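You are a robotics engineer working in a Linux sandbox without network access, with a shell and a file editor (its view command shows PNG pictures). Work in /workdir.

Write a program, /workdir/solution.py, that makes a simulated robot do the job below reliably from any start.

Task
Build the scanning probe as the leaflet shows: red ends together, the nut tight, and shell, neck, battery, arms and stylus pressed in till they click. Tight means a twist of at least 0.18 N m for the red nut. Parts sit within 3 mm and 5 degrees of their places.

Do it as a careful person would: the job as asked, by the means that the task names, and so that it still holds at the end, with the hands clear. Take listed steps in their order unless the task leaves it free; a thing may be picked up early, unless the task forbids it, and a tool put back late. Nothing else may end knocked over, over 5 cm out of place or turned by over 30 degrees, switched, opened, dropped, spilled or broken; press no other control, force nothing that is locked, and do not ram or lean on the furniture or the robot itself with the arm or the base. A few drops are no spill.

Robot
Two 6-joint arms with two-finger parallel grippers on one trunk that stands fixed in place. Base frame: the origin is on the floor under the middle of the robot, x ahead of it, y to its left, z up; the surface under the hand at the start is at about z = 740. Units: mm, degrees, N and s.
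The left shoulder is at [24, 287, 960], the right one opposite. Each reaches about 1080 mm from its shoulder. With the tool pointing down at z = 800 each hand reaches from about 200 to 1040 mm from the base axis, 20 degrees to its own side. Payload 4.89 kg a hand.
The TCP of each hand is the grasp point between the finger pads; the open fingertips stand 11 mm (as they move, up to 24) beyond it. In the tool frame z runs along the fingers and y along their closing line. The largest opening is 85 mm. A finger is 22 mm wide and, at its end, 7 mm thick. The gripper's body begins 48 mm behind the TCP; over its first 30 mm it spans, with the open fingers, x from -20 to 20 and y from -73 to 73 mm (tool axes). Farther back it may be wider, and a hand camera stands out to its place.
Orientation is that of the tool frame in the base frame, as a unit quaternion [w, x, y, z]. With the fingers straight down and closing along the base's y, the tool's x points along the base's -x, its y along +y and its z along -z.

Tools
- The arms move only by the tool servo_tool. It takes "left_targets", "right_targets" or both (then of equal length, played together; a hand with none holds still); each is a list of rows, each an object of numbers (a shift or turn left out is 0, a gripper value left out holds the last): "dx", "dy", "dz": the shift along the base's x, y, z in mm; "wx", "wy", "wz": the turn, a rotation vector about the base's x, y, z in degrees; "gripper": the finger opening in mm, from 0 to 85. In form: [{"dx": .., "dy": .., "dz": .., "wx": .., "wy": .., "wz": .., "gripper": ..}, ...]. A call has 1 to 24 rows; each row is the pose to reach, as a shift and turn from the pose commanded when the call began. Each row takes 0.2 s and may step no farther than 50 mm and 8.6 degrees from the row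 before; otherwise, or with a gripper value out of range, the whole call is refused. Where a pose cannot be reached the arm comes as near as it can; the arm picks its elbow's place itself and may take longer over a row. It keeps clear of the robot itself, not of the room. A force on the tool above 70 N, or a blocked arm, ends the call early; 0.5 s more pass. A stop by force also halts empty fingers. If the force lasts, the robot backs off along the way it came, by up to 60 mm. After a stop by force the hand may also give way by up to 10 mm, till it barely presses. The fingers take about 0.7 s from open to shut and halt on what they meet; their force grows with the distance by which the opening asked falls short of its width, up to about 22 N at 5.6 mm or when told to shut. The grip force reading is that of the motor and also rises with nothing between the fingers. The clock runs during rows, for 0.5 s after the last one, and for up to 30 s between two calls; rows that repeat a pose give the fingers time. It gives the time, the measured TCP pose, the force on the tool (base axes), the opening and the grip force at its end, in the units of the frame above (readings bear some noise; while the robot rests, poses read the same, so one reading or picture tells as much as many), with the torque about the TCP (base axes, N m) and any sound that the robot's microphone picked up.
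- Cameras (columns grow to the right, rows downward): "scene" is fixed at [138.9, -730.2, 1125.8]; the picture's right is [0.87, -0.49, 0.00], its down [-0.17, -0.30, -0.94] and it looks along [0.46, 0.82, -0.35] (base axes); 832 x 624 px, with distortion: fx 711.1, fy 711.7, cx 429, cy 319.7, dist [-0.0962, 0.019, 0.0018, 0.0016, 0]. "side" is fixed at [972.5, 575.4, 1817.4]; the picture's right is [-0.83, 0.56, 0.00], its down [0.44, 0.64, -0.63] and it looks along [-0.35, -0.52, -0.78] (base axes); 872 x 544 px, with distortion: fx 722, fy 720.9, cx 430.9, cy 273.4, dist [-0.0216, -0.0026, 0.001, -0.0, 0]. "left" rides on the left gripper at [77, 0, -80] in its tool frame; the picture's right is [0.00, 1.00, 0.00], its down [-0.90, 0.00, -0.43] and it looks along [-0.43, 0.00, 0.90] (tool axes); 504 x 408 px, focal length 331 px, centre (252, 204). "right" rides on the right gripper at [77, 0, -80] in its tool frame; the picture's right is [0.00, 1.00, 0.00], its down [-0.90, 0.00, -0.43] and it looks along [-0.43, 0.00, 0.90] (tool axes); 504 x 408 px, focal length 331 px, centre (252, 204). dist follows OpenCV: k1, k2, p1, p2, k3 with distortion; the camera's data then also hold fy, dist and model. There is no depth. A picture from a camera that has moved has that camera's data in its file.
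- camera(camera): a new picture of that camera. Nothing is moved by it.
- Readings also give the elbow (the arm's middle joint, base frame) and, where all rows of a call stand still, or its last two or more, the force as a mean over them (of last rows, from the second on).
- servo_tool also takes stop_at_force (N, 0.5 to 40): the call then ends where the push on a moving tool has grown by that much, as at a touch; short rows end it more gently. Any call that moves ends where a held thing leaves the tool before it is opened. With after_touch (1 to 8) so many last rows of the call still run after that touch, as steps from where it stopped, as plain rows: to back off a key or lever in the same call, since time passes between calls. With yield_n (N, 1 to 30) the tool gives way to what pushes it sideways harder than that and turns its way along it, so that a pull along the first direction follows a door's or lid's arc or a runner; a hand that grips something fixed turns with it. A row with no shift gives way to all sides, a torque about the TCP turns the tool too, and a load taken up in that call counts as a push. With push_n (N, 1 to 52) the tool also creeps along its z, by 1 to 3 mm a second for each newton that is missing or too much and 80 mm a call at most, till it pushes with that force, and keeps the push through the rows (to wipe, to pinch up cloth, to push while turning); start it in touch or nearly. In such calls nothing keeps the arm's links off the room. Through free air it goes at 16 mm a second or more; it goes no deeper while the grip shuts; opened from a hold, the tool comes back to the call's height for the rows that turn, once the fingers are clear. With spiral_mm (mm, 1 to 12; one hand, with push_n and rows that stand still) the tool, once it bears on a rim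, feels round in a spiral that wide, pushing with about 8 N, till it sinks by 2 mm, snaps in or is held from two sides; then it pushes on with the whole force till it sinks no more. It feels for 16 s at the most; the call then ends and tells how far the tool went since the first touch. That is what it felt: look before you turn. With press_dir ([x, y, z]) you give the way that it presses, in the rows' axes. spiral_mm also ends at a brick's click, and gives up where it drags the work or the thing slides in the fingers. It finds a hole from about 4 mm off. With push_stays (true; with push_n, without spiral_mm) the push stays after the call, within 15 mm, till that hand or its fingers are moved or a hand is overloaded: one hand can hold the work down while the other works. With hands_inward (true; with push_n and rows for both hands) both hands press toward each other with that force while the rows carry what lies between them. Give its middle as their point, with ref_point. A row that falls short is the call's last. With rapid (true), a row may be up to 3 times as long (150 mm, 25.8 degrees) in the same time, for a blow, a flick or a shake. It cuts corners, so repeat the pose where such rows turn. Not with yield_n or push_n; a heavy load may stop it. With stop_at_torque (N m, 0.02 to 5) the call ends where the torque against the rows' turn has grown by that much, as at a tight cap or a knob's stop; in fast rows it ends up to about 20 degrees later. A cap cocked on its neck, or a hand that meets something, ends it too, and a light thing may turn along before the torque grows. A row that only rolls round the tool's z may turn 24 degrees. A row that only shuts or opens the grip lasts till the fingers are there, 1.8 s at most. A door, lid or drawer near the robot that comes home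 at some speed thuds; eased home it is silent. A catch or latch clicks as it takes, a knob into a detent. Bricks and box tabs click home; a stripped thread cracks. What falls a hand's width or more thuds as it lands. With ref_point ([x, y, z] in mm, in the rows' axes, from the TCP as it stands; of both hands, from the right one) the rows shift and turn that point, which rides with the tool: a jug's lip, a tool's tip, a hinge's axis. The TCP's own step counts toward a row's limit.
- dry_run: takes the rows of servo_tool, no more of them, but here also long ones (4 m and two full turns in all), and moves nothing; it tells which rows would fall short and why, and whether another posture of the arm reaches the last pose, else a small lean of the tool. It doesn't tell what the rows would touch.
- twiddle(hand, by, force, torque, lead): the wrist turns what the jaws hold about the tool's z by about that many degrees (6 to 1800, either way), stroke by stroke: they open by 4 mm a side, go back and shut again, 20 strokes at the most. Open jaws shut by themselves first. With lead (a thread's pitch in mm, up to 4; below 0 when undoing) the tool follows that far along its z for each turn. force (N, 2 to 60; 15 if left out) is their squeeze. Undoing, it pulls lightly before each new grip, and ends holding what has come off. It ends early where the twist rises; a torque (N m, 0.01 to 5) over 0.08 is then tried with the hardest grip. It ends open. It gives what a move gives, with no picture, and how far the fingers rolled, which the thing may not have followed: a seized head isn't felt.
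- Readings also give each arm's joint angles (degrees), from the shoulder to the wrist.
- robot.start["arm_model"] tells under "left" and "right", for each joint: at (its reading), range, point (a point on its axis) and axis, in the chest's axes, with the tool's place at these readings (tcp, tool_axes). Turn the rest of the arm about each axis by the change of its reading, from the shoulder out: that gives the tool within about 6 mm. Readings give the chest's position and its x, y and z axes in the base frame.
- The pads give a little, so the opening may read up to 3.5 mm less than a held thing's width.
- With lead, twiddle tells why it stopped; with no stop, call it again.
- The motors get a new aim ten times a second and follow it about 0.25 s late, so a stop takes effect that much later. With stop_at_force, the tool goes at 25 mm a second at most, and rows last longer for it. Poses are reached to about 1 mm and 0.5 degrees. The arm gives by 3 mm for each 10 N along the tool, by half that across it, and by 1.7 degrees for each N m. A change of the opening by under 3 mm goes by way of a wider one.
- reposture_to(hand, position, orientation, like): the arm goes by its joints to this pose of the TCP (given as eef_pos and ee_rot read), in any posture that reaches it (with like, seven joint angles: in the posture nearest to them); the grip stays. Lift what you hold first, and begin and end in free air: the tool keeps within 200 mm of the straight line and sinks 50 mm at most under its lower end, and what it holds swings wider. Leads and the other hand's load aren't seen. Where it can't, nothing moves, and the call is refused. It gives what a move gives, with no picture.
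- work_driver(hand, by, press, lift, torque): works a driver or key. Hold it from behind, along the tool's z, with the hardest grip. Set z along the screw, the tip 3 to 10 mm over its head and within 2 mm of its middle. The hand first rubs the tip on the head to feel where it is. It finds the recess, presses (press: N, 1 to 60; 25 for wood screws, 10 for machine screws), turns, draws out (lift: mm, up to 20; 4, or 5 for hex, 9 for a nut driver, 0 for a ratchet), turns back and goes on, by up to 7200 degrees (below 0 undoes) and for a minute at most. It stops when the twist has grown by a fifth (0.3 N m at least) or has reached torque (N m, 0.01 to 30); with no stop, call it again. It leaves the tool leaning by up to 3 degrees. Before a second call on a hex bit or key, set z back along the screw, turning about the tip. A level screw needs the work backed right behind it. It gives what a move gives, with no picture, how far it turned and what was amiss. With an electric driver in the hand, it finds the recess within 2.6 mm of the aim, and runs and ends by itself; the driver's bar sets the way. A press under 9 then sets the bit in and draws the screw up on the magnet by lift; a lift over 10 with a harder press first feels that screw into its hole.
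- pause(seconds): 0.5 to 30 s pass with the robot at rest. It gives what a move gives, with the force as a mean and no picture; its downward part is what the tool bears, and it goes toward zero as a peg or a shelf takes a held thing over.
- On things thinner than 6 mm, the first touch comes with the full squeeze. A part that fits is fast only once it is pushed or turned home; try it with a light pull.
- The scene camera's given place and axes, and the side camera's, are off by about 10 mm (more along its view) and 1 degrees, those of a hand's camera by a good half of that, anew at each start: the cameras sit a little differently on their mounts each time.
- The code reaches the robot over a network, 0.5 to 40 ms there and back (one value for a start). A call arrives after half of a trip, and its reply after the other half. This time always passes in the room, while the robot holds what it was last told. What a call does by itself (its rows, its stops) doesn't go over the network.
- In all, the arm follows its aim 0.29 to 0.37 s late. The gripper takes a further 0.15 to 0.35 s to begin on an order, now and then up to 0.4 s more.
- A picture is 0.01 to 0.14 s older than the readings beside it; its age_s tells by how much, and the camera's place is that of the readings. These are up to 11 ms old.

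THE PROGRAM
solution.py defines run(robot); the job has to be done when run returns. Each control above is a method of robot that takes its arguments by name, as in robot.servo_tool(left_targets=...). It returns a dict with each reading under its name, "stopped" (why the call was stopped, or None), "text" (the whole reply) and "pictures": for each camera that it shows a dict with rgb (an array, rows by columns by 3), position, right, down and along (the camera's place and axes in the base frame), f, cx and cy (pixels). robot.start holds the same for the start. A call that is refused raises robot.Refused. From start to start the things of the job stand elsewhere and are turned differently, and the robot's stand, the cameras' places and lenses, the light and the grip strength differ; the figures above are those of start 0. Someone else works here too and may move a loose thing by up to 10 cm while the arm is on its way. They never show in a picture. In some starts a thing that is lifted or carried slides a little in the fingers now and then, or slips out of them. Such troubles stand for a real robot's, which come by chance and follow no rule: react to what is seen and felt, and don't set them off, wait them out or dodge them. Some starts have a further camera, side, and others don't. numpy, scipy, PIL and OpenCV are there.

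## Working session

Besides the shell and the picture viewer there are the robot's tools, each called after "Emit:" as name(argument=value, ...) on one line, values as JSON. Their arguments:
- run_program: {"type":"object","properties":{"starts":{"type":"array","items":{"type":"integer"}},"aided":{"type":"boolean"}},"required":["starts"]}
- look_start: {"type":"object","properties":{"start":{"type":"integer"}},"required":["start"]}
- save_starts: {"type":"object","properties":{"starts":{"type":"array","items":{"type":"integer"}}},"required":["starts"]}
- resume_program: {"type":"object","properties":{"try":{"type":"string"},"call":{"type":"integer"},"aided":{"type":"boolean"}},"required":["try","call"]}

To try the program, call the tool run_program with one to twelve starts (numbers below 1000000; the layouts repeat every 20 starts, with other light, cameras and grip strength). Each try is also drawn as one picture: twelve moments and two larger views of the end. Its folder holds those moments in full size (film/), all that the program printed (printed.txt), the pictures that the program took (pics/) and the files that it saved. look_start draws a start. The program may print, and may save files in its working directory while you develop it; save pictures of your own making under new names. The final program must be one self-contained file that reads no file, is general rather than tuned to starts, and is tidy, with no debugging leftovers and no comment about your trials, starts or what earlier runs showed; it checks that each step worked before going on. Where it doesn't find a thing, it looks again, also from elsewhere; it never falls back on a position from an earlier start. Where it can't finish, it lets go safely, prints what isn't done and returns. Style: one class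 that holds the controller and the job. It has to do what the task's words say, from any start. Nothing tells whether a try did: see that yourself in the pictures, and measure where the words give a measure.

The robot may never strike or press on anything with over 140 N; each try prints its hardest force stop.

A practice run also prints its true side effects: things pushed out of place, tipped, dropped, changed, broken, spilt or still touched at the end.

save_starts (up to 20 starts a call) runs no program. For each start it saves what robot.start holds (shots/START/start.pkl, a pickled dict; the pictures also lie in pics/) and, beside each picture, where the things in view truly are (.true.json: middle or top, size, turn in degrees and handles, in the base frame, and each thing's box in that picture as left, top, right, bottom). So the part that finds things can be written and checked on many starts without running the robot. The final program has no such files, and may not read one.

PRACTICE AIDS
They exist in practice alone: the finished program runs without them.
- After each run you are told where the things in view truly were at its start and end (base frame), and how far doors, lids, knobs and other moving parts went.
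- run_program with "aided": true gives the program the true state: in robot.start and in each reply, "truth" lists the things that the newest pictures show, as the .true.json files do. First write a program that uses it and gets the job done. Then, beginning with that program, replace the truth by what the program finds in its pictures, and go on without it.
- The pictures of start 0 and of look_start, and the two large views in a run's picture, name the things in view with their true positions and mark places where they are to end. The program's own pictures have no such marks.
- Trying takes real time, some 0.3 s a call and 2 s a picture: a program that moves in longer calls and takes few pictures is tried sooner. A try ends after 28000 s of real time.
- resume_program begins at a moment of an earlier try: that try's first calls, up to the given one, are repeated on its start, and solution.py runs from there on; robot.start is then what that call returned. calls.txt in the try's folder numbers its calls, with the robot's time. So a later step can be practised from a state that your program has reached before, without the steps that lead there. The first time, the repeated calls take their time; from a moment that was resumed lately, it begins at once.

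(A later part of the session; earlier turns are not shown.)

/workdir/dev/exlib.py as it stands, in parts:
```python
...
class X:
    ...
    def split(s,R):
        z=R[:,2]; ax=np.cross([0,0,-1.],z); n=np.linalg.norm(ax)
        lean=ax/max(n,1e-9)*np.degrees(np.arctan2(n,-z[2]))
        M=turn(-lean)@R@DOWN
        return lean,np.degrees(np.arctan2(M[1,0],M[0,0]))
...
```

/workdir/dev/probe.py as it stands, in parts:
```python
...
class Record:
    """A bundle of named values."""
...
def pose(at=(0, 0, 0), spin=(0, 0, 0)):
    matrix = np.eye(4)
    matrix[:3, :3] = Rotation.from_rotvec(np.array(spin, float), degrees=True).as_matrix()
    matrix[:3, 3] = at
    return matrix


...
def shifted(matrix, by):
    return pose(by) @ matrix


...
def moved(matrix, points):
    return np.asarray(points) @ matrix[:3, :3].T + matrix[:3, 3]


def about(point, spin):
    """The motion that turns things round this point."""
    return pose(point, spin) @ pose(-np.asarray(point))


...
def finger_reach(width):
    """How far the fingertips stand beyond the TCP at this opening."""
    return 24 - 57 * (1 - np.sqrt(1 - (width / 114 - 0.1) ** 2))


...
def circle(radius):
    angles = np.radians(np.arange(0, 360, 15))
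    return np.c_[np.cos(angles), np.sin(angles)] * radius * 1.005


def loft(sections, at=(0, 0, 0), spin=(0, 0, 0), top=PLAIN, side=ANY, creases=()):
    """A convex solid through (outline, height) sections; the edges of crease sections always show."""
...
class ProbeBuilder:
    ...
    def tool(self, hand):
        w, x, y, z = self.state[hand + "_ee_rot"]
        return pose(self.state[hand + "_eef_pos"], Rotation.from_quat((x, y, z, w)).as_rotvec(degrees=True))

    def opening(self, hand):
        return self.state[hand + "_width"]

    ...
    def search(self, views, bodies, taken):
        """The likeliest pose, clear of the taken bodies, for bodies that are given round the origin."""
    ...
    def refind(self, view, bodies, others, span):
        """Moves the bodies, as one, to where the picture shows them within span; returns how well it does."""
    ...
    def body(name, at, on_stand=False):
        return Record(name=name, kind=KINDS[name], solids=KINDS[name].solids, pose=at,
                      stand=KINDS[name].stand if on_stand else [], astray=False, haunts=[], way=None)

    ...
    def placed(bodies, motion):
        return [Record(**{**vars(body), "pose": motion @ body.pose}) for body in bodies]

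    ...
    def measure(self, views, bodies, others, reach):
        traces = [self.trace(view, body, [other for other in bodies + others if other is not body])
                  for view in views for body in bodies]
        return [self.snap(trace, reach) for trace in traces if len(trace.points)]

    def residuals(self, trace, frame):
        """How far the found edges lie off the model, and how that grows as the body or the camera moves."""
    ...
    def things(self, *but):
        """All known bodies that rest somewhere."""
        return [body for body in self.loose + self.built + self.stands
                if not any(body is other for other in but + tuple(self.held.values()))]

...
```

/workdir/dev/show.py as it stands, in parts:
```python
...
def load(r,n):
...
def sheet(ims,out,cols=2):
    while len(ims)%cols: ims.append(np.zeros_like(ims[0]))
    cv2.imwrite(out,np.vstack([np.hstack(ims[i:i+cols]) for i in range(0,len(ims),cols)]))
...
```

View /tmp/m.png

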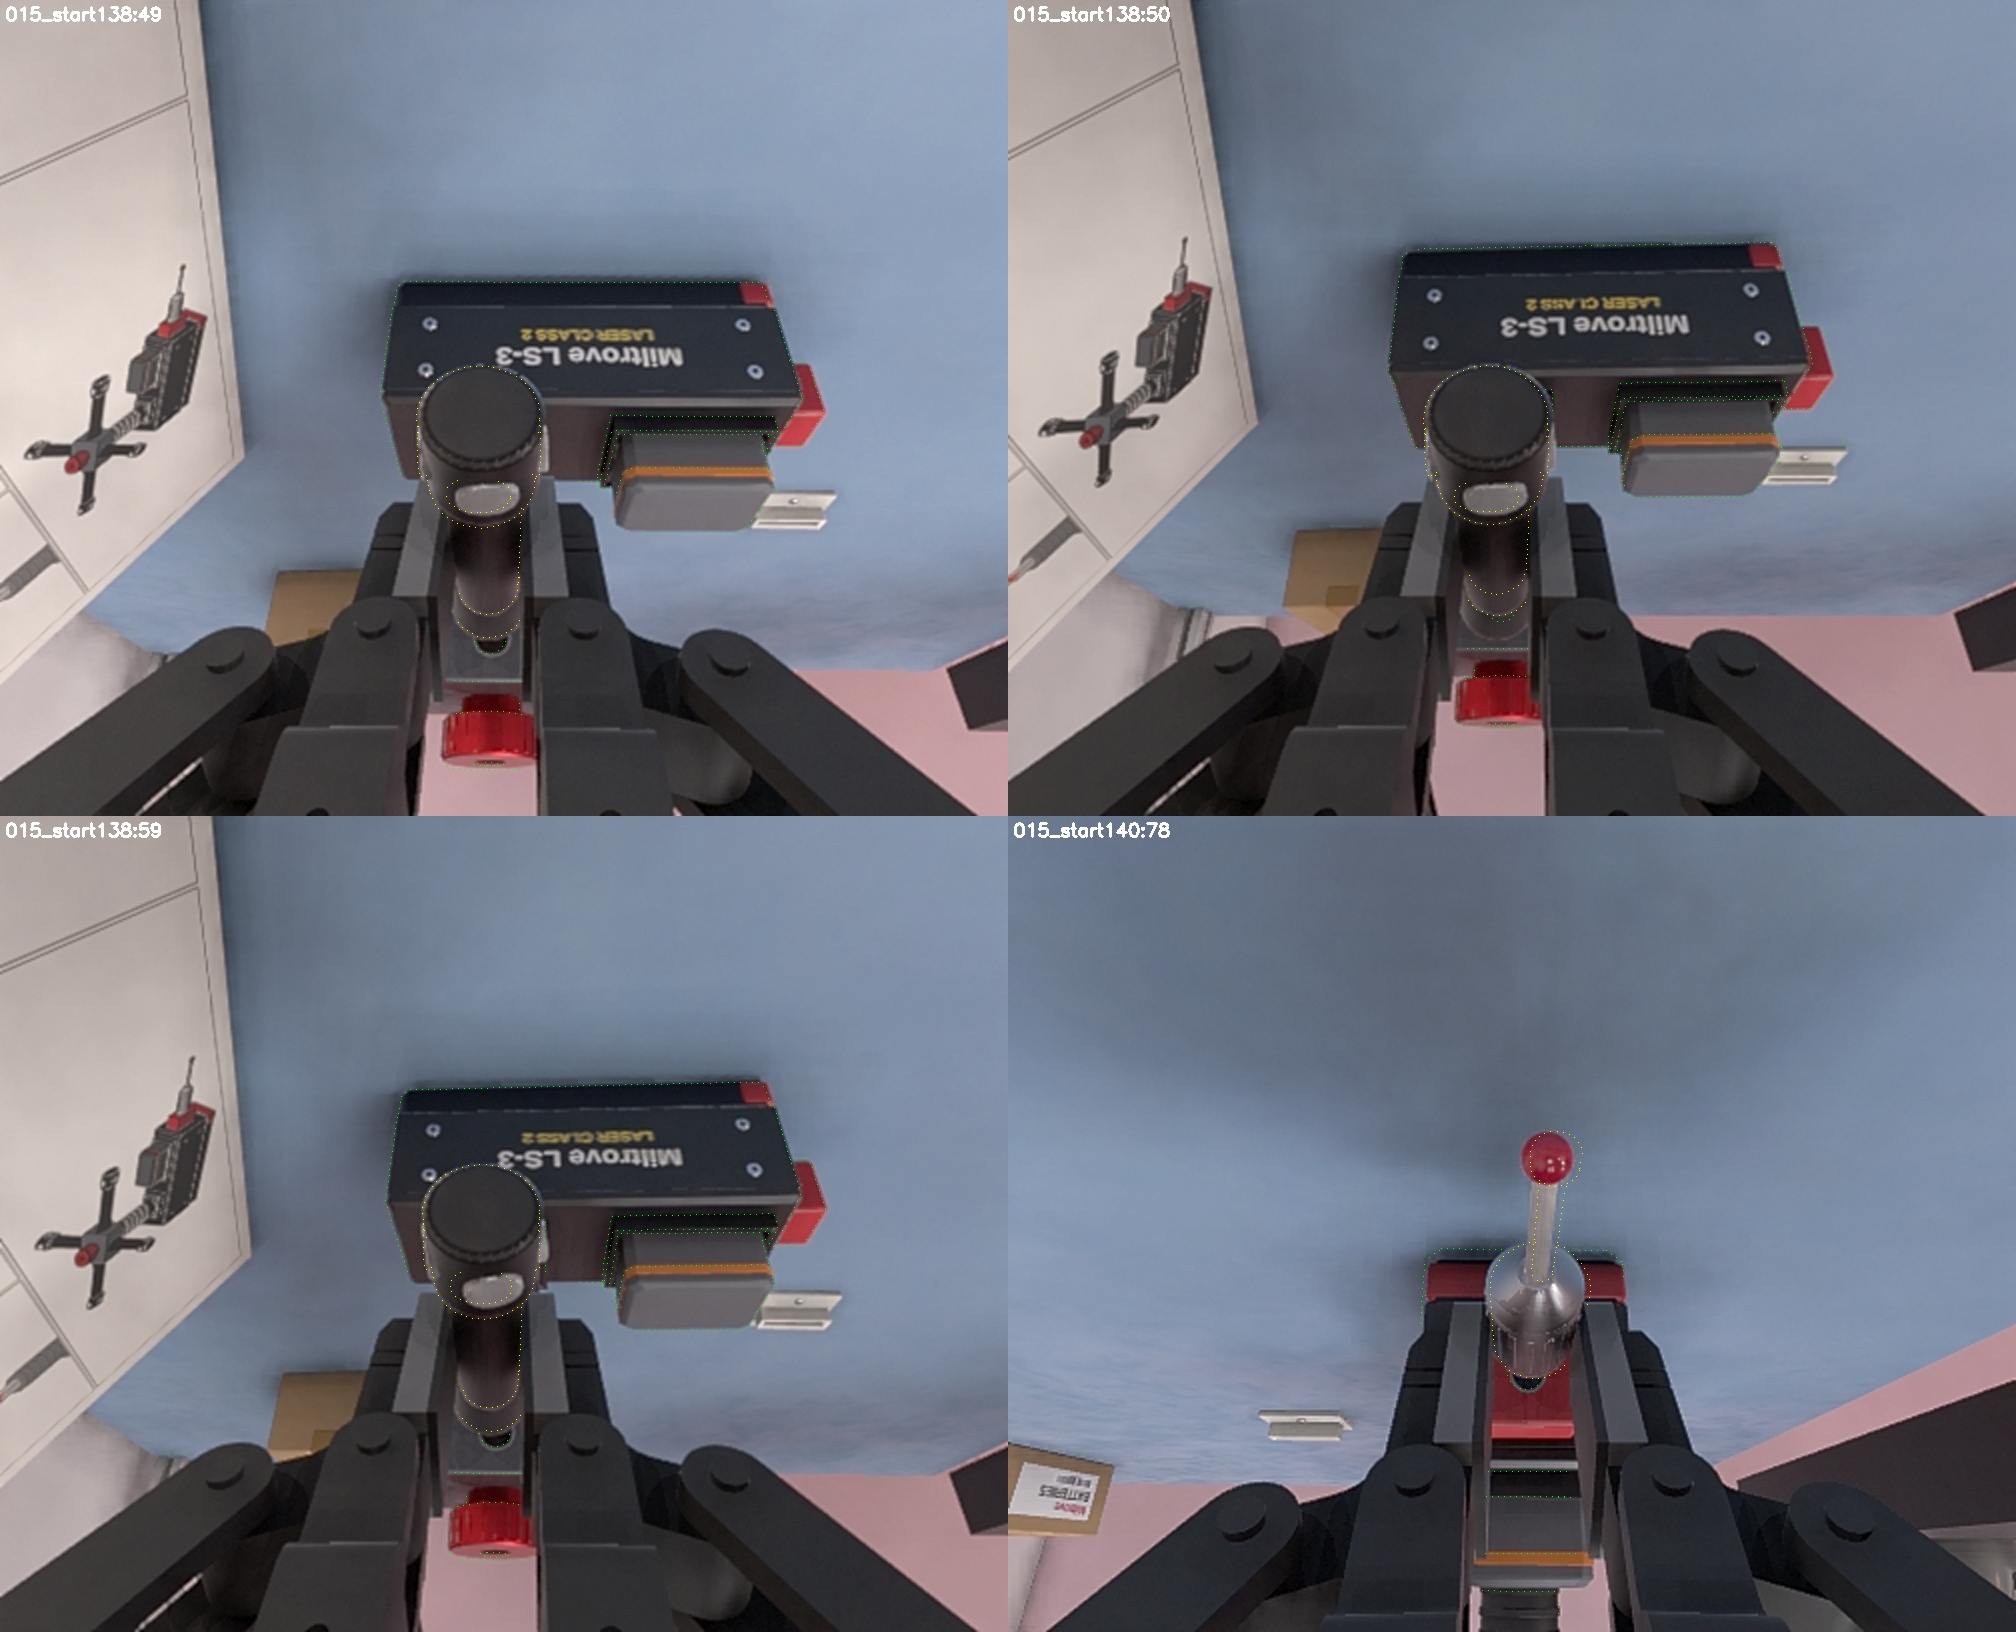

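```bash
cd /workdir/dev; cat > t_inhand.py <<'EOF'
from show import *
ims=[]
for x in sys.argv[1:]:
    r,n=x.split(':'); b,v=load(r,int(n)); body=b.held[v.hand]; body.pose=v.tool@body.grip; body.width=b.opening(v.hand)
    pinch = moved(v.tool, (0, 0, finger_reach(body.width) - 6))
    for slide,tilt in ((0,0),(2.5,-5),(2.5,5)):
        c=b.placed([body],shifted(about(pinch, v.tool[:3, 1] * tilt), -UP * slide)); s=b.fit([v],c,IN_FINGERS,v.tool)
        t=b.measure([v],c,[],2)[0]; e=b.residuals(t,pose())[0]; k=4
        im=cv2.resize(np.uint8(255*(v.rgb/255.)**0.55),None,fx=k,fy=k,interpolation=cv2.INTER_CUBIC)[...,::-1].copy()
        for p,w,ee in zip(t.pixels,t.weight,e): cv2.circle(im,tuple(np.int32((p+0.5)*k)),1,(0,255,0) if w>.3 and abs(ee)<.8 else (0,0,255) if w>.3 else (255,128,0),-1)
        m=t.pixels.mean(0)*k; im=im[int(m[1])-300:int(m[1])+420,int(m[0])-160:int(m[0])+160].copy(); cv2.putText(im,f'{s:.2f} n{len(e)} {(c[0].pose[:3,3]-body.pose[:3,3])[2]:.1f}',(5,20),0,0.6,(255,255,255),2); ims.append(im)
sheet(ims,'/tmp/m.png',6)
EOF
python3 t_inhand.py 015_start138:49 015_start141:53 015_start139:53 015_start140:68
```

```text
(no output)
```

View /tmp/m.png

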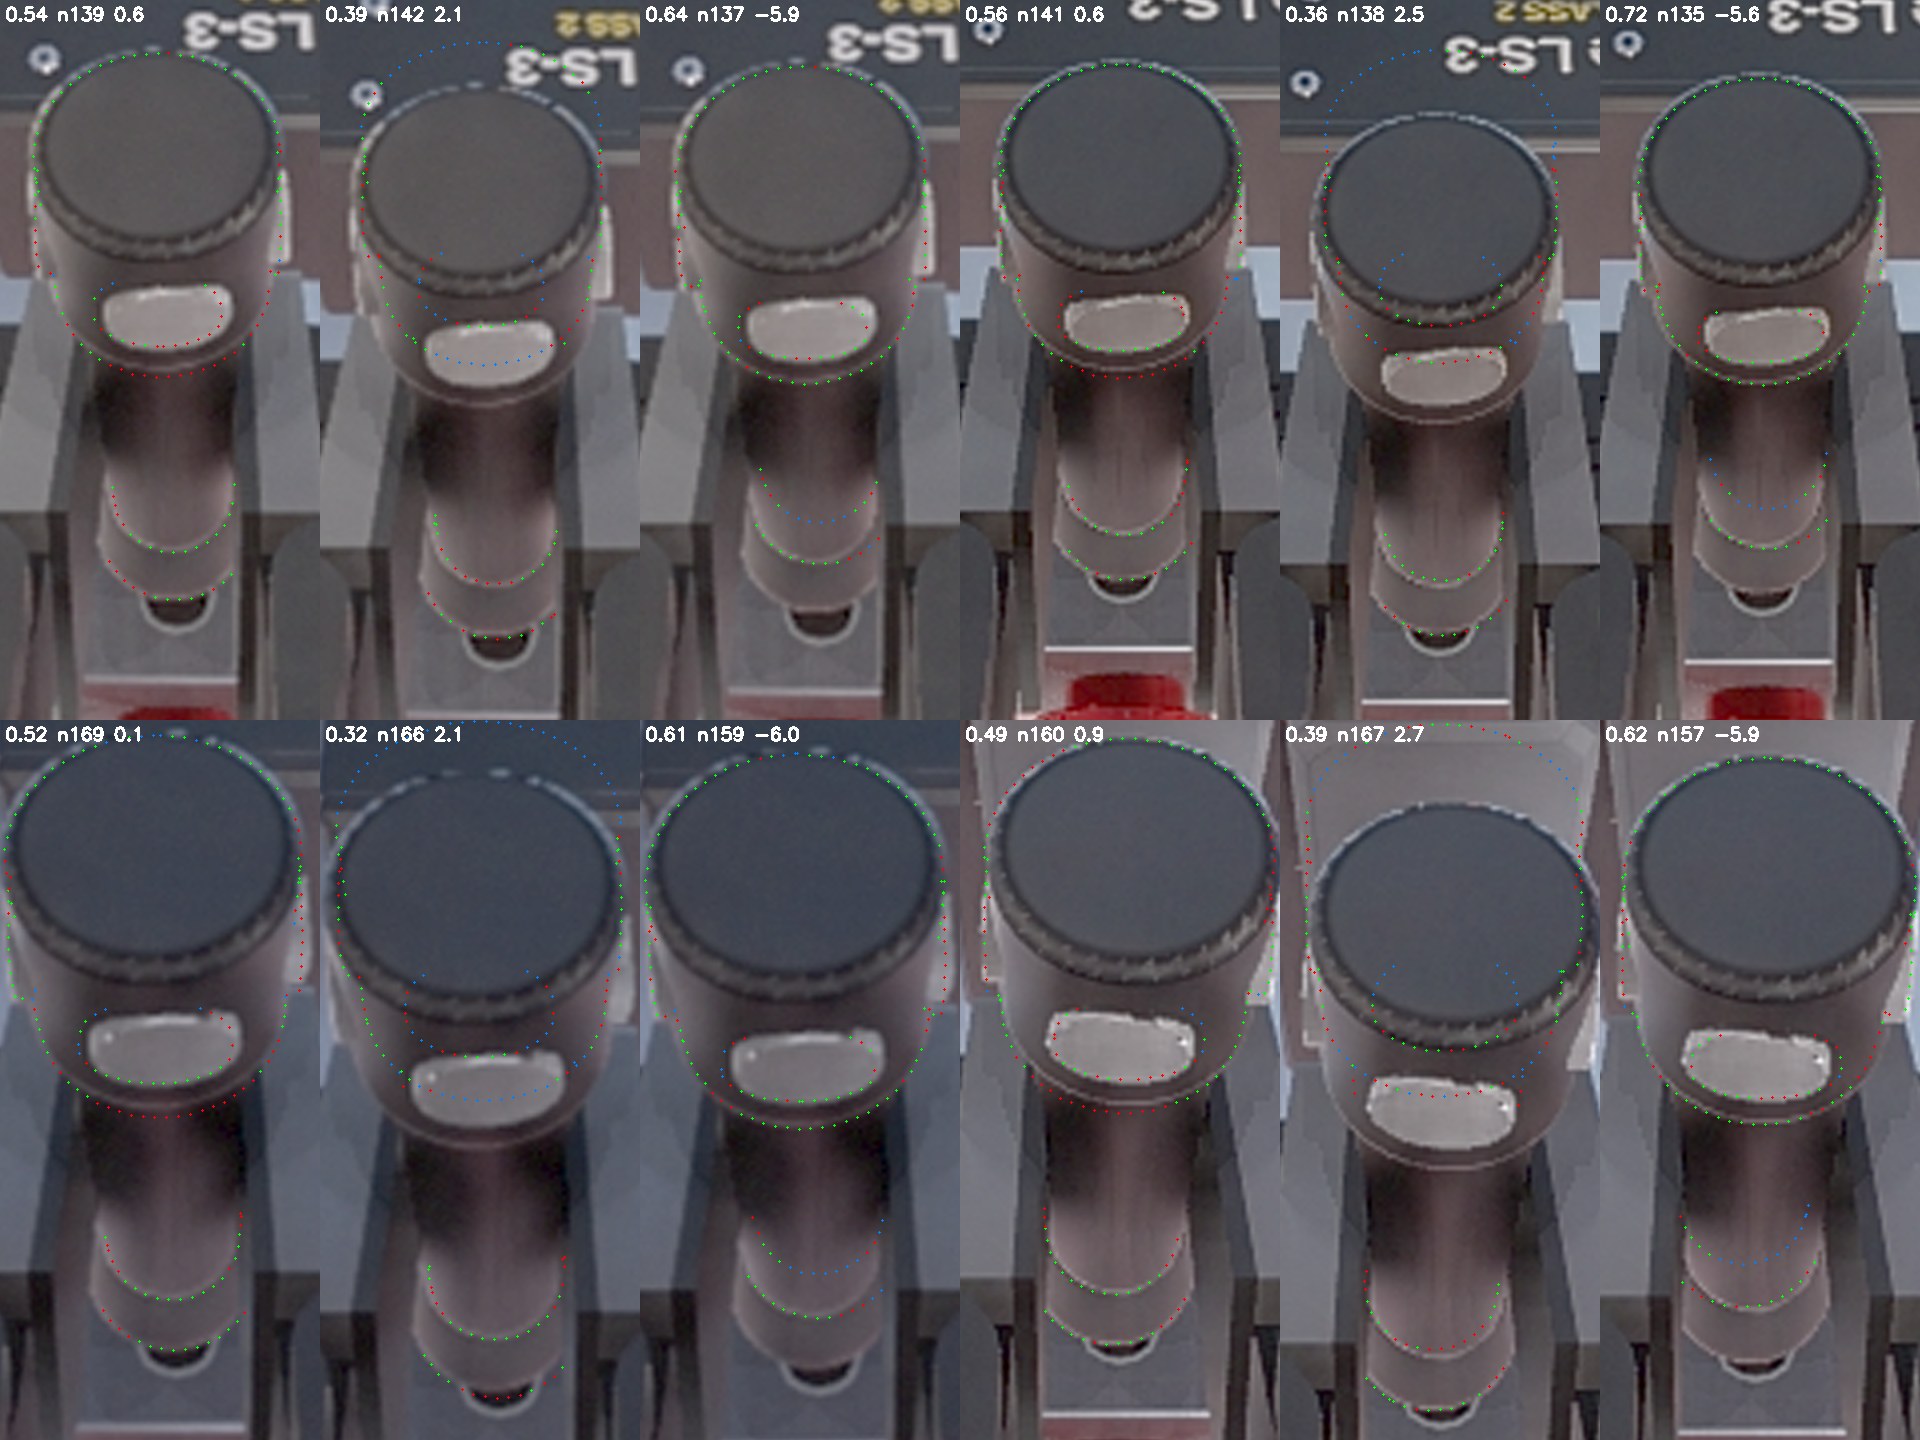

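```bash
cd /workdir/dev; cat > t_dims.py <<'EOF'
from show import *
import glob,re,multiprocessing as mp
def collect(name,runs):
    out=[]
    for d in sorted(sum((glob.glob(f'/workdir/runs/{r}*') for r in runs),[])):
        L=open(d+'/log.txt').read().split('\n'); fresh=False; r=os.path.basename(d)
        for l in L:
            m=re.search(r'refind (\d+) '+name+r' (\S+)',l)
            if m and int(m[1])>14 and float(m[2])>0.4: out.append((r,int(m[1]),'rack')); fresh=True
            m=re.search(r'fit (\d+) '+name+r' 1 ',l)
            if m and fresh: out.append((r,int(m[1]),'hand')); fresh=False
    return out
def prep(name,item):
    r,n,k=item; b,v=load(r,n)
    if k=='hand':
        body=b.held[v.hand]
        if not body: return None
        body.pose=v.tool@body.grip; return Record(b=b,v=v,body=body,slack=IN_FINGERS,frame=v.tool,k=k,item=item)
    body=min((o for o in b.loose if o.name==name),key=lambda o:norm(o.pose[:2,3]-v.tool[:2,3]-v.tool[:2,0]*-55))
    b.refind(v,[body],b.things(body),12)
    return Record(b=b,v=v,body=body,slack=(5,5,.3,.02,.3,5),frame=None,k=k,item=item)
def rate(c,solids,keep=False):
    o=c.b.placed([c.body],pose()); o[0].solids=solids; others=c.b.things(c.body) if c.k=='rack' else []
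    s=c.b.fit([c.v],o,c.slack,c.frame,others,reaches=(3,2)); t=c.b.measure([c.v],o,others,2)[0]; e=c.b.residuals(t,pose())[0]
    if keep: c.fitted=o[0]
    return (t.weight*np.exp(-(e/0.7)**2)).sum()/(len(e)+10),s,(inv(c.body.pose)@o[0].pose)[:3,3]
def arm(d):
    return [rod(3.9, -11.4, 0, 0.6, spin=LYING),
         loft([(circle(d['cr0']), d['cx0']), (circle(d['cr1']), d['cx1']), (circle(d['cr1']-.5), -11.4)], spin=LYING),
         rod(d['sr'], d['hx1'], d['sx'], spin=LYING),
         rod(d['hr'], d['hx0'], d['hx1'], d['hb1'], d['hb0'], spin=LYING,creases=d['cre'])] + [rod(d['mr'], 8, d['mh'], at=(d['mx'], 0, 0), spin=(roll, 0, 0)) for roll in (0, 90, 180, 270)]
ARM=dict(cr0=6.7,cx0=-23.1,cr1=8.9,cx1=-13.1,sr=6.7,sx=-23.1,hx1=-70.9,hx0=-91.1,hr=8.7,hb1=.7,hb0=.7,mr=4.6,mh=8.9,mx=-82,cre=[])
def stylus(d):
    return [rod(3, -9.6, 0, 0.8, spin=LYING),
         loft([(circle(d['r0']), d['x0']), (circle(d['r1']), d['x1']), (circle(d['r2']), d['x2']), (circle(d['r2']-.6), -9.6)], spin=LYING),
         rod(d['sr'], -76, d['x0'], spin=LYING),
         loft([(circle(d['br']*np.cos(a)),d['bx']+d['br']*np.sin(a)) for a in np.radians([-70,-35,0,35,70])],spin=LYING)]
STY=dict(r0=2.8,x0=-44,r1=8.1,x1=-37.6,r2=8.1,x2=-10.3,sr=1.6,br=2.8,bx=-76)
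def total(d): return np.mean([rate(c,MODEL(d))[0] for c in C])
if __name__=='__main__':
    name=sys.argv[1]; MODEL,d={'arm':(arm,ARM),'stylus':(stylus,STY)}[name]; d={**d,**eval(sys.argv[2])} if len(sys.argv)>2 else d
    items=collect(name,['014','015']); items=items if name=='stylus' else [x for i,x in enumerate(items) if i//2%2==0]
    C=[c for c in (prep(name,i) for i in items) if c]; print(len(C),total(d),flush=True)
    with mp.Pool(2) as p:
        for step in (0.6,0.4,0.25,0.25,0.15):
            for k in d:
                if k=='cre': continue
                vals=[d[k]+s*step*(0.5 if k[-1] in 'rh' or k in('cr0','cr1','r0','r1','r2') else 1) for s in (-1,0,1)]; vals=[max(x,.05) if k.startswith('hb') else x for x in vals]
                sc=p.map(total,[{**d,k:x} for x in vals]); d[k]=round(float(vals[np.argmax(sc)]),2)
            print(round(max(sc),3),d,flush=True)
    for k in ('hand','rack'): R=[rate(c,MODEL(d)) for c in C if c.k==k]; print(k,np.round([r[1] for r in R],2),np.mean([r[2] for r in R],0).round(2),np.std([r[2] for r in R],0).round(2))
EOF
OMP_NUM_THREADS=1 timeout 570 python3 t_dims.py arm
```

```text
Traceback (most recent call last):
  File "/workdir/dev/t_dims.py", line 43, in <module>
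    C=[c for c in (prep(name,i) for i in items) if c]; print(len(C),total(d),flush=True)
                  ^^^^^^^^^^^^^^^^^^^^^^^^^^^^^
  File "/workdir/dev/t_dims.py", line 43, in <genexpr>
    C=[c for c in (prep(name,i) for i in items) if c]; print(len(C),total(d),flush=True)
                   ~~~~^^^^^^^^
  File "/workdir/dev/t_dims.py", line 19, in prep
    body=min((o for o in b.loose if o.name==name),key=lambda o:norm(o.pose[:2,3]-v.tool[:2,3]-v.tool[:2,0]*-55))
ValueError: min() iterable argument is empty
```

```bash
cd /workdir/dev; sed -i 's/    body=min((o for o in b.loose if o.name==name)/    if not any(o.name==name for o in b.loose) or b.held[v.hand] or v.tool[2,2]<-0.95: return None\n&/' t_dims.py; OMP_NUM_THREADS=1 timeout 570 python3 t_dims.py arm
```

```text
34 0.4215436875379229
0.527 {'cr0': 7.0, 'cx0': -22.5, 'cr1': 9.2, 'cx1': -12.5, 'sr': 6.4, 'sx': -23.1, 'hx1': -71.5, 'hx0': -91.1, 'hr': 8.7, 'hb1': 1.3, 'hb0': 0.1, 'mr': 4.9, 'mh': 8.9, 'mx': -82.0, 'cre': []}
0.536 {'cr0': 7.2, 'cx0': -22.9, 'cr1': 9.2, 'cx1': -12.5, 'sr': 6.4, 'sx': -23.1, 'hx1': -71.5, 'hx0': -90.7, 'hr': 8.7, 'hb1': 1.3, 'hb0': 0.05, 'mr': 4.9, 'mh': 8.9, 'mx': -82.0, 'cre': []}
0.545 {'cr0': 7.2, 'cx0': -22.9, 'cr1': 9.07, 'cx1': -12.25, 'sr': 6.4, 'sx': -23.35, 'hx1': -71.75, 'hx0': -90.95, 'hr': 8.7, 'hb1': 1.3, 'hb0': 0.3, 'mr': 4.9, 'mh': 8.9, 'mx': -82.0, 'cre': []}
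0.545 {'cr0': 7.2, 'cx0': -22.9, 'cr1': 9.07, 'cx1': -12.25, 'sr': 6.4, 'sx': -23.35, 'hx1': -71.75, 'hx0': -90.95, 'hr': 8.7, 'hb1': 1.3, 'hb0': 0.3, 'mr': 4.9, 'mh': 8.9, 'mx': -82.0, 'cre': []}
0.546 {'cr0': 7.2, 'cx0': -22.9, 'cr1': 9.07, 'cx1': -12.25, 'sr': 6.4, 'sx': -23.35, 'hx1': -71.75, 'hx0': -90.95, 'hr': 8.7, 'hb1': 1.15, 'hb0': 0.3, 'mr': 4.9, 'mh': 8.97, 'mx': -82.0, 'cre': []}
hand [0.58 0.6  0.64 0.58 0.67 0.67 0.58 0.61 0.28 0.56 0.46 0.45 0.64 0.57
 0.67 0.67 0.56] [-0.09 -0.01  0.46] [0.2  0.14 0.33]
rack [0.71 0.73 0.78 0.77 0.78 0.78 0.78 0.76 0.73 0.72 0.69 0.75 0.72 0.79
 0.84 0.76 0.81] [ 0.19 -0.04 -0.02] [0.07 0.23 0.1 ]
```

```bash
cd /workdir/dev; (OMP_NUM_THREADS=1 timeout 280 python3 t_dims.py arm "{'cr0': 7.2, 'cx0': -22.9, 'cr1': 9.07, 'cx1': -12.25, 'sr': 6.4, 'sx': -23.35, 'hx1': -71.75, 'hx0': -91.1, 'hr': 8.7, 'hb1': 1.15, 'hb0': 1.0, 'mr': 4.9, 'mh': 8.97, 'mx': -82.0, 'cre': [0]}" | tail -5); OMP_NUM_THREADS=1 timeout 280 python3 t_dims.py stylus
```

```text
0.536 {'cr0': 7.03, 'cx0': -22.9, 'cr1': 9.07, 'cx1': -12.1, 'sr': 6.4, 'sx': -23.15, 'hx1': -71.75, 'hx0': -91.7, 'hr': 8.7, 'hb1': 1.15, 'hb0': 1.0, 'mr': 4.9, 'mh': 8.97, 'mx': -82.0, 'cre': [0]}
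hand [0.62 0.58 0.62 0.65 0.66 0.66 0.63 0.45 0.26 0.6  0.45 0.49 0.58 0.57
 0.65 0.68 0.59] [-0.27 -0.01  0.34] [0.28 0.13 0.34]
rack [0.74 0.73 0.79 0.77 0.76 0.77 0.74 0.76 0.75 0.74 0.7  0.76 0.75 0.78
 0.84 0.71 0.81] [ 0.33 -0.06 -0.1 ] [0.07 0.24 0.1 ]
16 0.6205263369854777
0.632 {'r0': 2.5, 'x0': -43.4, 'r1': 8.1, 'x1': -37.6, 'r2': 8.4, 'x2': -10.3, 'sr': 1.6, 'br': 2.8, 'bx': -76.0}
0.634 {'r0': 2.3, 'x0': -43.4, 'r1': 8.1, 'x1': -37.6, 'r2': 8.4, 'x2': -10.7, 'sr': 1.6, 'br': 2.8, 'bx': -76.0}
0.641 {'r0': 2.17, 'x0': -43.4, 'r1': 8.1, 'x1': -37.6, 'r2': 8.4, 'x2': -10.7, 'sr': 1.73, 'br': 2.8, 'bx': -75.75}
0.641 {'r0': 2.04, 'x0': -43.4, 'r1': 8.1, 'x1': -37.6, 'r2': 8.4, 'x2': -10.45, 'sr': 1.73, 'br': 2.8, 'bx': -75.75}
0.664 {'r0': 1.97, 'x0': -43.4, 'r1': 8.1, 'x1': -37.45, 'r2': 8.4, 'x2': -10.45, 'sr': 1.66, 'br': 2.88, 'bx': -75.75}
hand [0.8  0.78 0.74 0.86 0.87 0.78 0.55 0.83] [-0.14 -0.07 -0.09] [0.16 0.24 0.23]
rack [0.86 0.84 0.82 0.88 0.87 0.89 0.89 0.87] [-0.31 -0.05 -0.01] [0.06 0.06 0.08]
```

```bash
cd /workdir; sed -n 1372,1412p runs/015_start138/log.txt | cut -c1-180; echo; sed -n 1515,1537p runs/015_start138/log.txt | cut -c1-180
```

```text
1494.3    . r  [ 614.5 -252.7  834.7] [  0.1 -38.4  75.5] n4 gNone err [ 0.6 -0.5  0.8] 0.3 F [ 0.2  0.4 -0.4] T [0.0, -0.02, 0.02] w 16.0 
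1496.0    . r  [ 637.6 -225.2  833.8] [  0.2 -38.4  90.2] n5 gNone err [-1.   0.2 -0.1] 0.2 F [ 0.2  0.7 -1.3] T [0.01, 0.02, 0.03] w 16.0 
1497.4    . r  [ 638.7 -226.1  801.7] [  0.  -38.4  90.2] n4 gNone err [ 0.1 -0.7 -0.8] 0.2 F [-0.8  1.6 -0.3] T [0.01, -0.01, -0.04] w 16.0 
1497.4    > insert right stylus
1499.3     . r  [ 638.6 -135.   802.2] [  0.2 -38.4  90.2] n6 gNone err [ 0.4  0.4 -0.3] 0.2 F [-0.3  0.2  0.1] T [0.03, 0.02, -0.01] w 16.0 
1499.3     > find_work right
1499.3      TRUTH probe stylus [ 638. -142.  780.] 0.0 tilt 90
1499.3      LOOK 85 right shell [638.0, -10.0, 782.0] -90.0 neck [637.0, 30.0, 849.0] 0.0 hub [637.0, 30.0, 874.0] 178.0 nut [637.0, 30.0, 893.0] 31.0
1499.3      > check_grip stylus
1499.3       fit 85 stylus 1 0.70 [ 637.9 -102.8  780.5] y90.6 d [0.2 0.  0.3] [-0.4 -0.3  0.4]
1499.3      fit 85 base 7 0.22 [637.5  -2.7 740. ] y-89.7 d [0. 0. 0.] [0. 0. 0.]
1499.3      fit 85 hub 6 0.00 [637.3  29.6 863.6] y87.6 d [0. 0. 0.] [ 0. -0.  0.]
1499.3     > feel_in right 9.6
1501.5      . r  [ 638.3 -122.5  802.9] [  0.4 -37.8  89.7] n5 gNone err [0.5 0.8 0.6] 0.2 F [ 0.2 -0.1 -0.4] T [0.01, 0.01, 0.01] w 16.0 force=6.0
1503.3      . r  [ 637.8 -116.2  802.8] [  0.4 -37.8  89.7] n6 gNone err [0.  0.6 0.5] 0.2 F [ 0.4  0.2 -0.7] T [0.0, -0.03, 0.01] w 16.0 force=6.0
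1503.3     > press right 8
1505.2      . r  [ 637.9 -111.6  802.7] [  0.5 -37.6  89.6] n6 gNone err [ 0.1 -2.   0.4] 0.4 F [-0.8 -5.2  0. ] T [-0.1, 0.01, 0.06] w 16.0 force=7.3
1506.5      . r  [ 637.9 -111.6  802.7] [  0.5 -37.6  89.6] n3 gNone err [ 0.3 -1.5  0.3] 0.4 F [-0.7 -5.1  0.3] T [-0.11, -0.01, 0.05] w 16.0 force=3.0
1507.7      . r  [ 637.9 -111.6  802.7] [  0.5 -37.6  89.6] n3 gNone err [ 0.4 -2.   0.3] 0.4 F [-0.6 -5.   0.2] T [-0.1, 0.04, 0.04] w 16.0 force=4.3
1509.0      . r  [ 638.1 -111.4  802.7] [  0.6 -37.5  89.6] n3 gNone err [ 0.7 -3.3  0.2] 0.5 F [-2.4 -7.3  0.5] T [-0.11, -0.01, 0.11] w 16.0 force=6.7
1510.0      . r  [ 637.9 -110.9  802.9] [  0.4 -37.4  89.6] n3 gNone err [ 0.9 -4.3  0.3] 0.6 F [-0.5 -9.9  0.2] T [-0.03, 0.0, 0.01] w 16.0 force=6.7 stopped in row 3 (right hand)
1511.1      . r  [ 638.  -114.7  802.6] [  0.4 -37.4  89.6] n2 gNone err [ 0.2  0.1 -0.4] 0.0 F [-0.7 -0.7  0.2] T [-0.02, -0.03, -0.02] w 16.0 
1511.1     < press 0.16
1511.1     > press_anew right 8
1512.5      . r  [ 637.8 -117.7  802.7] [  0.4 -37.4  89.6] n4 gNone err [ 0.   0.6 -0.3] 0.0 F [ 0.  -0.1 -0.4] T [-0.01, -0.01, -0.01] w 16.0 force=7.0
1512.5      > press right 8
1514.6       . r  [ 637.8 -110.8  802.8] [  0.4 -37.3  89.7] n7 gNone err [ 0.1 -1.1 -0.2] 0.2 F [ 0.2 -3.3 -0.3] T [-0.09, -0.02, -0.01] w 16.0 force=7.0
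1515.8       . r  [ 637.8 -110.8  802.8] [  0.4 -37.3  89.7] n3 gNone err [ 0.1 -1.4 -0.2] 0.2 F [ 0.5 -4.  -0.5] T [-0.04, -0.05, -0.01] w 16.0 force=3.8
1517.1       . r  [ 637.8 -110.7  802.8] [  0.4 -37.2  89.6] n3 gNone err [ 0.1 -2.3 -0.2] 0.2 F [-0.1 -5.7  0.4] T [-0.05, -0.02, 0.07] w 16.0 force=5.4
1518.3       . r  [ 637.9 -110.3  802.9] [  0.5 -37.1  89.6] n3 gNone err [ 0.2 -3.1 -0.2] 0.3 F [-1.2 -9.1 -0.4] T [-0.12, 0.01, 0.08] w 16.0 force=6.0
1519.6       . r  [ 637.6 -109.6  802.9] [  0.4 -37.1  89.4] n3 gNone err [ 0.1 -3.1 -0.2] 0.3 F [ 0.1 -9.7 -0.3] T [-0.12, 0.02, 0.01] w 16.0 force=4.9
1520.8       . r  [ 637.6 -109.5  802.9] [  0.4 -37.   89.6] n3 gNone err [ 0.1 -3.5 -0.2] 0.4 F [ -1.2 -10.2   0.1] T [-0.09, -0.01, 0.05] w 16.0 force=4.3
1521.9       . r  [ 637.4 -110.1  802.7] [  0.4 -37.5  89.4] n2 gNone err [ 0.2 -0.1 -0.5] 0.2 F [ 2.5 -0.3  0.4] T [-0.02, -0.02, -0.03] w 16.0 
1521.9      < press -1.24
1521.9     < press_anew -1.24
1524.1     . r  [ 638.4 -134.9  801.5] [  0.8 -37.8  89.5] n8 gNone err [ 0.5  0.4 -0.8] 0.4 F [ 0.2 -0.3 -0.2] T [0.02, -0.02, -0.01] w 16.0 force=12.0
1524.1    < insert False
1524.1    > insert right stylus
1525.6     . r  [ 638.4 -134.8  801.4] [  0.7 -37.9  89.5] n4 gNone err [ 0.5  0.5 -0.9] 0.3 F [ 0.1  0.1 -0.2] T [-0.01, 0.0, 0.01] w 16.0 
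1525.6     > find_work right
1525.6      LOOK 86 right shell [638.0, -8.0, 782.0] -90.0 neck [638.0, 31.0, 849.0] 0.0 hub [638.0, 31.0, 874.0] 178.0 nut [638.0, 31.0, 893.0] 31.0

1616.8    . r  [ 480.1 -149.5  793.9] [ -0.2 -38.3  10.4] n4 gNone err [-1.3  0.2 -0.4] 0.2 F [ 0.2 -0.3  0.1] T [0.04, 0.02, 0.01] w 15.5 
1619.8    . r  [ 616.3 -217.7  794.8] [  0.  -38.4  79.3] n12 gNone err [-0.4 -0.7  0.5] 0.3 F [ 0.  -0.3  0.8] T [-0.01, -0.03, -0.01] w 15.5 
1621.3    . r  [ 615.7 -217.5  830.3] [ -0.1 -38.3  79.3] n4 gNone err [-0.9 -0.3 -0.1] 0.1 F [-0.2 -0.1  0.2] T [-0.01, -0.03, 0.01] w 15.5 
1622.9    . r  [ 638.3 -226.7  829.6] [  0.2 -37.9  89.7] n5 gNone err [ 0.8  0.7 -0.8] 0.3 F [-0.5  0.2 -0.3] T [0.01, 0.04, -0.02] w 15.5 
1624.4    . r  [ 637.9 -226.7  800.1] [ -0.2 -38.2  89.9] n4 gNone err [ 0.4  0.7 -1.9] 0.2 F [-0.2  0.3  0.1] T [0.0, -0.03, 0.01] w 15.5 
1624.4    > insert right stylus
1626.3     . r  [ 638.1 -135.9  801.9] [ -0.2 -38.2  89.9] n6 gNone err [ 0.4  1.5 -0.1] 0.2 F [ 0.1 -0.6 -0.4] T [0.03, -0.03, -0.01] w 15.5 
1626.3     > find_work right
1626.3      LOOK 90 right shell [638.0, -9.0, 782.0] -90.0 neck [638.0, 31.0, 849.0] 0.0 hub [638.0, 31.0, 874.0] 178.0 nut [638.0, 32.0, 893.0] 31.0
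1626.3      > check_grip stylus
1626.3       fit 90 stylus 1 0.73 [ 637.8 -102.5  780.5] y90.1 d [ 0.2 -0.   0.2] [-0.3 -0.3  0.3]
1626.3      fit 90 base 7 0.55 [637.6  -4.5 739.9] y-90.1 d [-0.5 -1.  -0. ] [0. 0. 0.]
1626.3      fit 90 hub 6 0.00 [637.6  27.8 863.5] y87.7 d [0. 0. 0.] [-0. -0.  0.]
1626.3     > feel_in right 9.6
1628.5      . r  [ 637.2 -126.5  803.1] [  0.3 -38.   89.7] n5 gNone err [ 0.1 -0.3  1.1] 0.2 F [-0.2  0.1 -0.5] T [0.0, 0.01, -0.01] w 15.5 force=6.0
1630.3      . r  [ 637.  -120.6  802.6] [  0.3 -38.   89.7] n6 gNone err [-0.1 -0.9  0.6] 0.2 F [ 0.1  0.2 -0.2] T [-0.01, -0.02, -0.04] w 15.5 force=6.0
1630.3     > press right 8
1632.4      . r  [ 636.9 -112.   802.3] [  0.2 -37.9  89.7] n7 gNone err [-0.2 -0.9  0.3] 0.1 F [ 1.7 -0.4 -0.1] T [0.03, -0.04, -0.08] w 15.5 force=7.1
1633.7      . r  [ 637.3 -110.1  802.2] [  0.2 -37.9  89.8] n3 gNone err [-0.1 -0.4  0.1] 0.3 F [ 0.5 -1.6 -0.1] T [0.01, 0.01, 0.06] w 15.5 force=6.6 heard: snap
1634.7      . r  [ 637.4 -110.1  802.1] [  0.4 -37.9  89.8] n2 gNone err [-0.1  0.3 -0. ] 0.3 F [-2.3  2.   0.8] T [0.01, 0.05, 0.04] w 15.5 
1634.7     < press -3.54
1634.7    < insert True
1634.7    > let_go right 60
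```

```bash
cd /workdir; n=$(grep -n "insert right stylus" runs/015_start140/log.txt | head -1 | cut -d: -f1); sed -n "$n,+36p" runs/015_start140/log.txt | cut -c1-180; echo ...; n=$(grep -n "put_aside" runs/015_start140/log.txt | tail -1 | cut -d: -f1); sed -n "$n,+32p" runs/015_start140/log.txt | cut -c1-220
```

```text
1135.7    > insert right stylus
1137.6     . r  [ 416.4 -108.3  802.1] [ -0.1 -37.9  90.3] n6 gNone err [ 0.5  0.5 -0.3] 0.3 F [ 0.2  0.7 -0.5] T [-0.01, 0.03, 0.01] w 16.1 
1137.6     > find_work right
1137.6      TRUTH probe stylus [ 416. -116.  780.] 0.0 tilt 90
1137.6      LOOK 76 right shell [415.0, 16.0, 782.0] -89.0 neck [414.0, 56.0, 849.0] 91.0 hub [415.0, 56.0, 874.0] -89.0 nut [414.0, 56.0, 893.0] -114.0
1137.6      > check_grip stylus
1137.6       fit 76 stylus 1 0.73 [416.8 -75.9 780.2] y89.7 d [-0.3  0.1  0.5] [ 0.5 -0.3 -0.6]
1137.6      fit 76 base 7 0.40 [414.7  23.1 740. ] y-89.4 d [ 0.1 -0.7 -0. ] [0. 0. 0.]
1137.6      fit 76 hub 6 0.00 [414.4  55.4 863.6] y90.9 d [0. 0. 0.] [-0. -0. -0.]
1137.6     > feel_in right 9.6
1139.9      . r  [415.5 -97.7 802.4] [ -0.6 -37.5  91.5] n5 gNone err [-0.8 -0.2  0.3] 0.2 F [ 0.  -0.  -0.5] T [-0.02, -0.03, -0.03] w 16.1 force=6.0
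1141.8      . r  [415.7 -91.1 802.3] [ -0.6 -37.5  91.5] n6 gNone err [-0.5 -0.1  0.2] 0.2 F [ 0.1  0.  -0.5] T [0.01, -0.06, 0.0] w 16.1 force=6.0
1141.8     > press right 8
1143.4      . r  [415.9 -85.8 802.4] [ -0.6 -37.7  91.5] n6 gNone err [-0.3 -2.6  0.3] 0.2 F [-0.3  0.2  0.9] T [0.0, 0.01, -0.02] w 16.1 force=7.0 stopped in row 5 (right hand): F
1144.6      . r  [416.1 -85.5 802.5] [ -0.6 -37.5  91.5] n4 gNone err [ 0.3 -2.3 -0.1] 0.2 F [-1.7 -7.5 -0.5] T [-0.01, 0.0, 0.01] w 16.1 force=7.2 stopped in row 4 (right hand): F
1145.9      . r  [415.8 -86.5 802.5] [ -0.6 -37.5  91.5] n3 gNone err [-0.1 -0.5  0. ] 0.0 F [ 0.1  0.  -0.2] T [0.05, 0.0, -0.02] w 16.1 force=3.0
1147.5      . r  [415.  -84.7 802.6] [ -0.4 -37.1  91.1] n5 gNone err [-0.8 -3.7  0.1] 0.5 F [  0.9 -10.5   0. ] T [-0.02, 0.02, -0.08] w 16.1 force=11.6 stopped in row 5 (right ha
1148.8      . r  [415.  -85.4 802.6] [ -0.5 -37.1  91.1] n3 gNone err [-0.1  0.1 -0.1] 0.2 F [ 1.6  0.4 -0.4] T [0.03, -0.04, -0.07] w 16.1 force=3.0
1150.4      . r  [415.4 -83.2 802.9] [ -0.4 -36.7  91. ] n5 gNone err [ 0.1 -2.8  0.2] 0.4 F [ -0.7 -10.4   0.6] T [0.03, -0.03, -0.04] w 16.1 force=14.3 stopped in row 5 (right ha
1151.7      . r  [415.4 -83.3 802.9] [ -0.4 -36.7  91. ] n3 gNone err [ 0.1 -0.3 -0.1] 0.0 F [ 0.1 -1.  -0.2] T [0.0, -0.02, 0.02] w 16.1 force=3.5
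1152.8      . r  [415.4 -83.3 802.9] [ -0.4 -36.7  91. ] n2 gNone err [ 0.1  0.1 -0.2] 0.0 F [-0.2 -0.8 -0.1] T [0.01, -0.04, 0.04] w 16.1 
1152.8     < press -1.63
1152.8     > press_anew right 8
1154.3      . r  [415.3 -86.4 803.4] [ -0.5 -36.6  91. ] n4 gNone err [-0.1  0.5  0.3] 0.1 F [ 1.2  0.5 -1.8] T [-0.04, -0.04, -0.03] w 16.1 force=7.0
1154.3      > press right 8
1155.8       . r  [415.  -83.7 803. ] [ -0.6 -36.7  91. ] n4 gNone err [-0.5 -0.1  0.1] 0.2 F [ 2.5 -0.2 -1.1] T [-0.04, -0.07, -0.06] w 16.1 force=7.5
1157.1       . r  [415.2 -83.4 802.9] [ -0.3 -36.8  91. ] n3 gNone err [-0.6 -1.3  0.1] 0.1 F [-0.5 -2.5  0.1] T [-0.02, 0.0, 0.03] w 16.1 force=6.8
1158.3       . r  [415.5 -82.9 803.1] [ -0.4 -36.5  90.9] n3 gNone err [-0.2 -2.3  0.2] 0.2 F [-1.2 -8.3  0.5] T [0.03, -0.01, -0.03] w 16.1 force=6.8 stopped in row 3 (right hand)
1159.6       . r  [415.5 -83.  803.1] [ -0.4 -36.5  90.9] n3 gNone err [ 0.2 -0.2 -0.1] 0.0 F [ 0.9 -0.1  0.1] T [0.01, -0.03, 0.0] w 16.1 force=3.3
1161.1       . r  [415.3 -81.7 803.1] [ -0.3 -36.2  90.8] n5 gNone err [-0.1 -3.3 -0.2] 0.4 F [  0.6 -10.8  -0.2] T [0.03, -0.03, -0.05] w 16.1 force=13.9 stopped in row 5 (right h
1162.2       . r  [415.1 -85.8 803.3] [ -0.4 -36.1  90.8] n2 gNone err [-0.3  0.2  0.1] 0.1 F [2.2 0.9 0.3] T [-0.02, -0.05, -0.09] w 16.1 
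1162.2      < press -3.23
1162.2     < press_anew -3.23
1164.4     . r  [ 416.8 -109.5  803. ] [ -0.8 -37.5  91.3] n7 gNone err [0.4 0.  0.9] 0.3 F [ 0.2  0.  -0.4] T [-0.03, 0.0, 0.01] w 16.1 force=12.0
1164.4    < insert False
1164.4    > insert right stylus
1165.9     . r  [ 416.8 -109.5  803. ] [ -0.9 -37.6  91.3] n4 gNone err [0.4 0.  0.9] 0.3 F [ 0.2  0.2 -0.5] T [-0.01, -0.01, 0.01] w 16.1 
...
1210.8    > put_aside right
1210.8     > free_place right
1210.8     > set_down right
1213.2      . r  [ 416.4 -110.2  837.7] [ -0.7 -37.3  91.1] n4 gNone err [-0.4 -0.9  0.6] 0.1 F [-0.4  0.3  0.1] T [0.02, 0.02, -0.01] w 16.1 
1216.7      . r  [ 422.1 -194.7  837.3] [ -0.7 -37.6  11. ] n14 gNone err [-0.1 -0.4  0.2] 0.3 F [ 0.2 -0.2 -1.4] T [-0.01, 0.0, 0.01] w 16.1 
1218.4      . r  [ 421.4 -194.1  784.5] [ -0.7 -37.6  11. ] n5 gNone err [-0.8  0.2 -0.5] 0.3 F [-0.1  0.  -0.4] T [0.01, 0.01, 0.02] w 16.1 
1221.1      . r  [ 422.3 -194.7  770.4] [ -0.7 -37.6  11. ] n10 gNone err [ 0.1 -0.4  1.4] 0.3 F [-0.6 -0.1  4. ] T [-0.03, 0.01, 0.01] w 16.1 force=6.0
1221.1      > let_go right 70
1222.8       . r  [ 422.4 -194.6  770.5] [ -0.7 -37.4  11. ] n1 g28.1 err [ 0.2 -0.3  1.5] 0.2 F [0.3 0.3 0.2] T [-0.01, 0.03, 0.0] w 28.6 
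1224.3       . r  [ 382.1 -201.1  820.6] [ -0.7 -37.1  11.1] n5 gNone err [ 1.7  0.7 -4.1] 0.2 F [ 0.1  0.6 -0.6] T [0.0, -0.01, 0.0] w 28.6  right hand REACH: row 4 (row 4: the arm would meet the robot's body; short by 
1224.3    ! install RuntimeError("the stylus doesn't go home")
1224.3   > recover 
1224.3    > let_go left 60
1226.0     . l  [414.3  83.4 890.7] [  0.2   0.2 -89. ] n1 g58.0 err [0.  0.1 0. ] 0.2 F [0.1 0.4 0.2] T [0.03, -0.02, 0.01] w 58.3 
1227.7     . l  [414.6  83.2 951.6] [  0.2   0.2 -89. ] n5 gNone err [0.5 0.1 0.9] 0.2 F [ 0.3 -0.8  1. ] T [-0.01, 0.02, 0.0] w 58.3 
1227.7   > install stylus
1227.7    > turn_work -90.0
1227.7    > hold_work left 46 arm
1229.3     . r  [ 382.5 -200.8  821.5] [ -0.7 -37.   11.1] n12 g85 err [ -37.5  279.2 -198.5] 38.5 F [-0.2  0.5 -0.3] T [-0.02, 0.0, 0.01] w 85.2  right hand REACH: row 1 (row 1: the arm would meet the robot's body; shor
1229.3     ! hold_work RuntimeError("the right hand can't reach [ 420. -480. 1020.]")
1229.3    ! install RuntimeError("the right hand can't reach [ 420. -480. 1020.]")
1229.3   > recover 
1229.3   > install stylus
1229.3    > turn_work -90.0
1229.3    > hold_work left 46 arm
1230.3     . r  [ 382.5 -200.8  821.5] [ -0.7 -37.   11.1] n12 g85 err [ -37.5  279.2 -198.5] 38.5 F [-0.1  0.6 -1. ] T [-0.02, 0.0, -0.04] w 85.2  right hand REACH: row 1 (row 1: the arm would meet the robot's body; sho
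1230.3     ! hold_work RuntimeError("the right hand can't reach [ 420. -480. 1020.]")
1230.3    ! install RuntimeError("the right hand can't reach [ 420. -480. 1020.]")
1230.3   > recover 
1230.3   > install stylus
1230.3    > turn_work -90.0
1230.3    > hold_work left 46 arm
1231.2     . r  [ 382.8 -202.2  821.3] [ -0.7 -37.   11.1] n12 g85 err [ -37.2  277.8 -198.7] 38.5 F [-1.1  0.1  0.5] T [-0.01, 0.02, 0.01] w 85.2  right hand REACH: row 1 (row 1: the arm would meet the robot's body; sho
```

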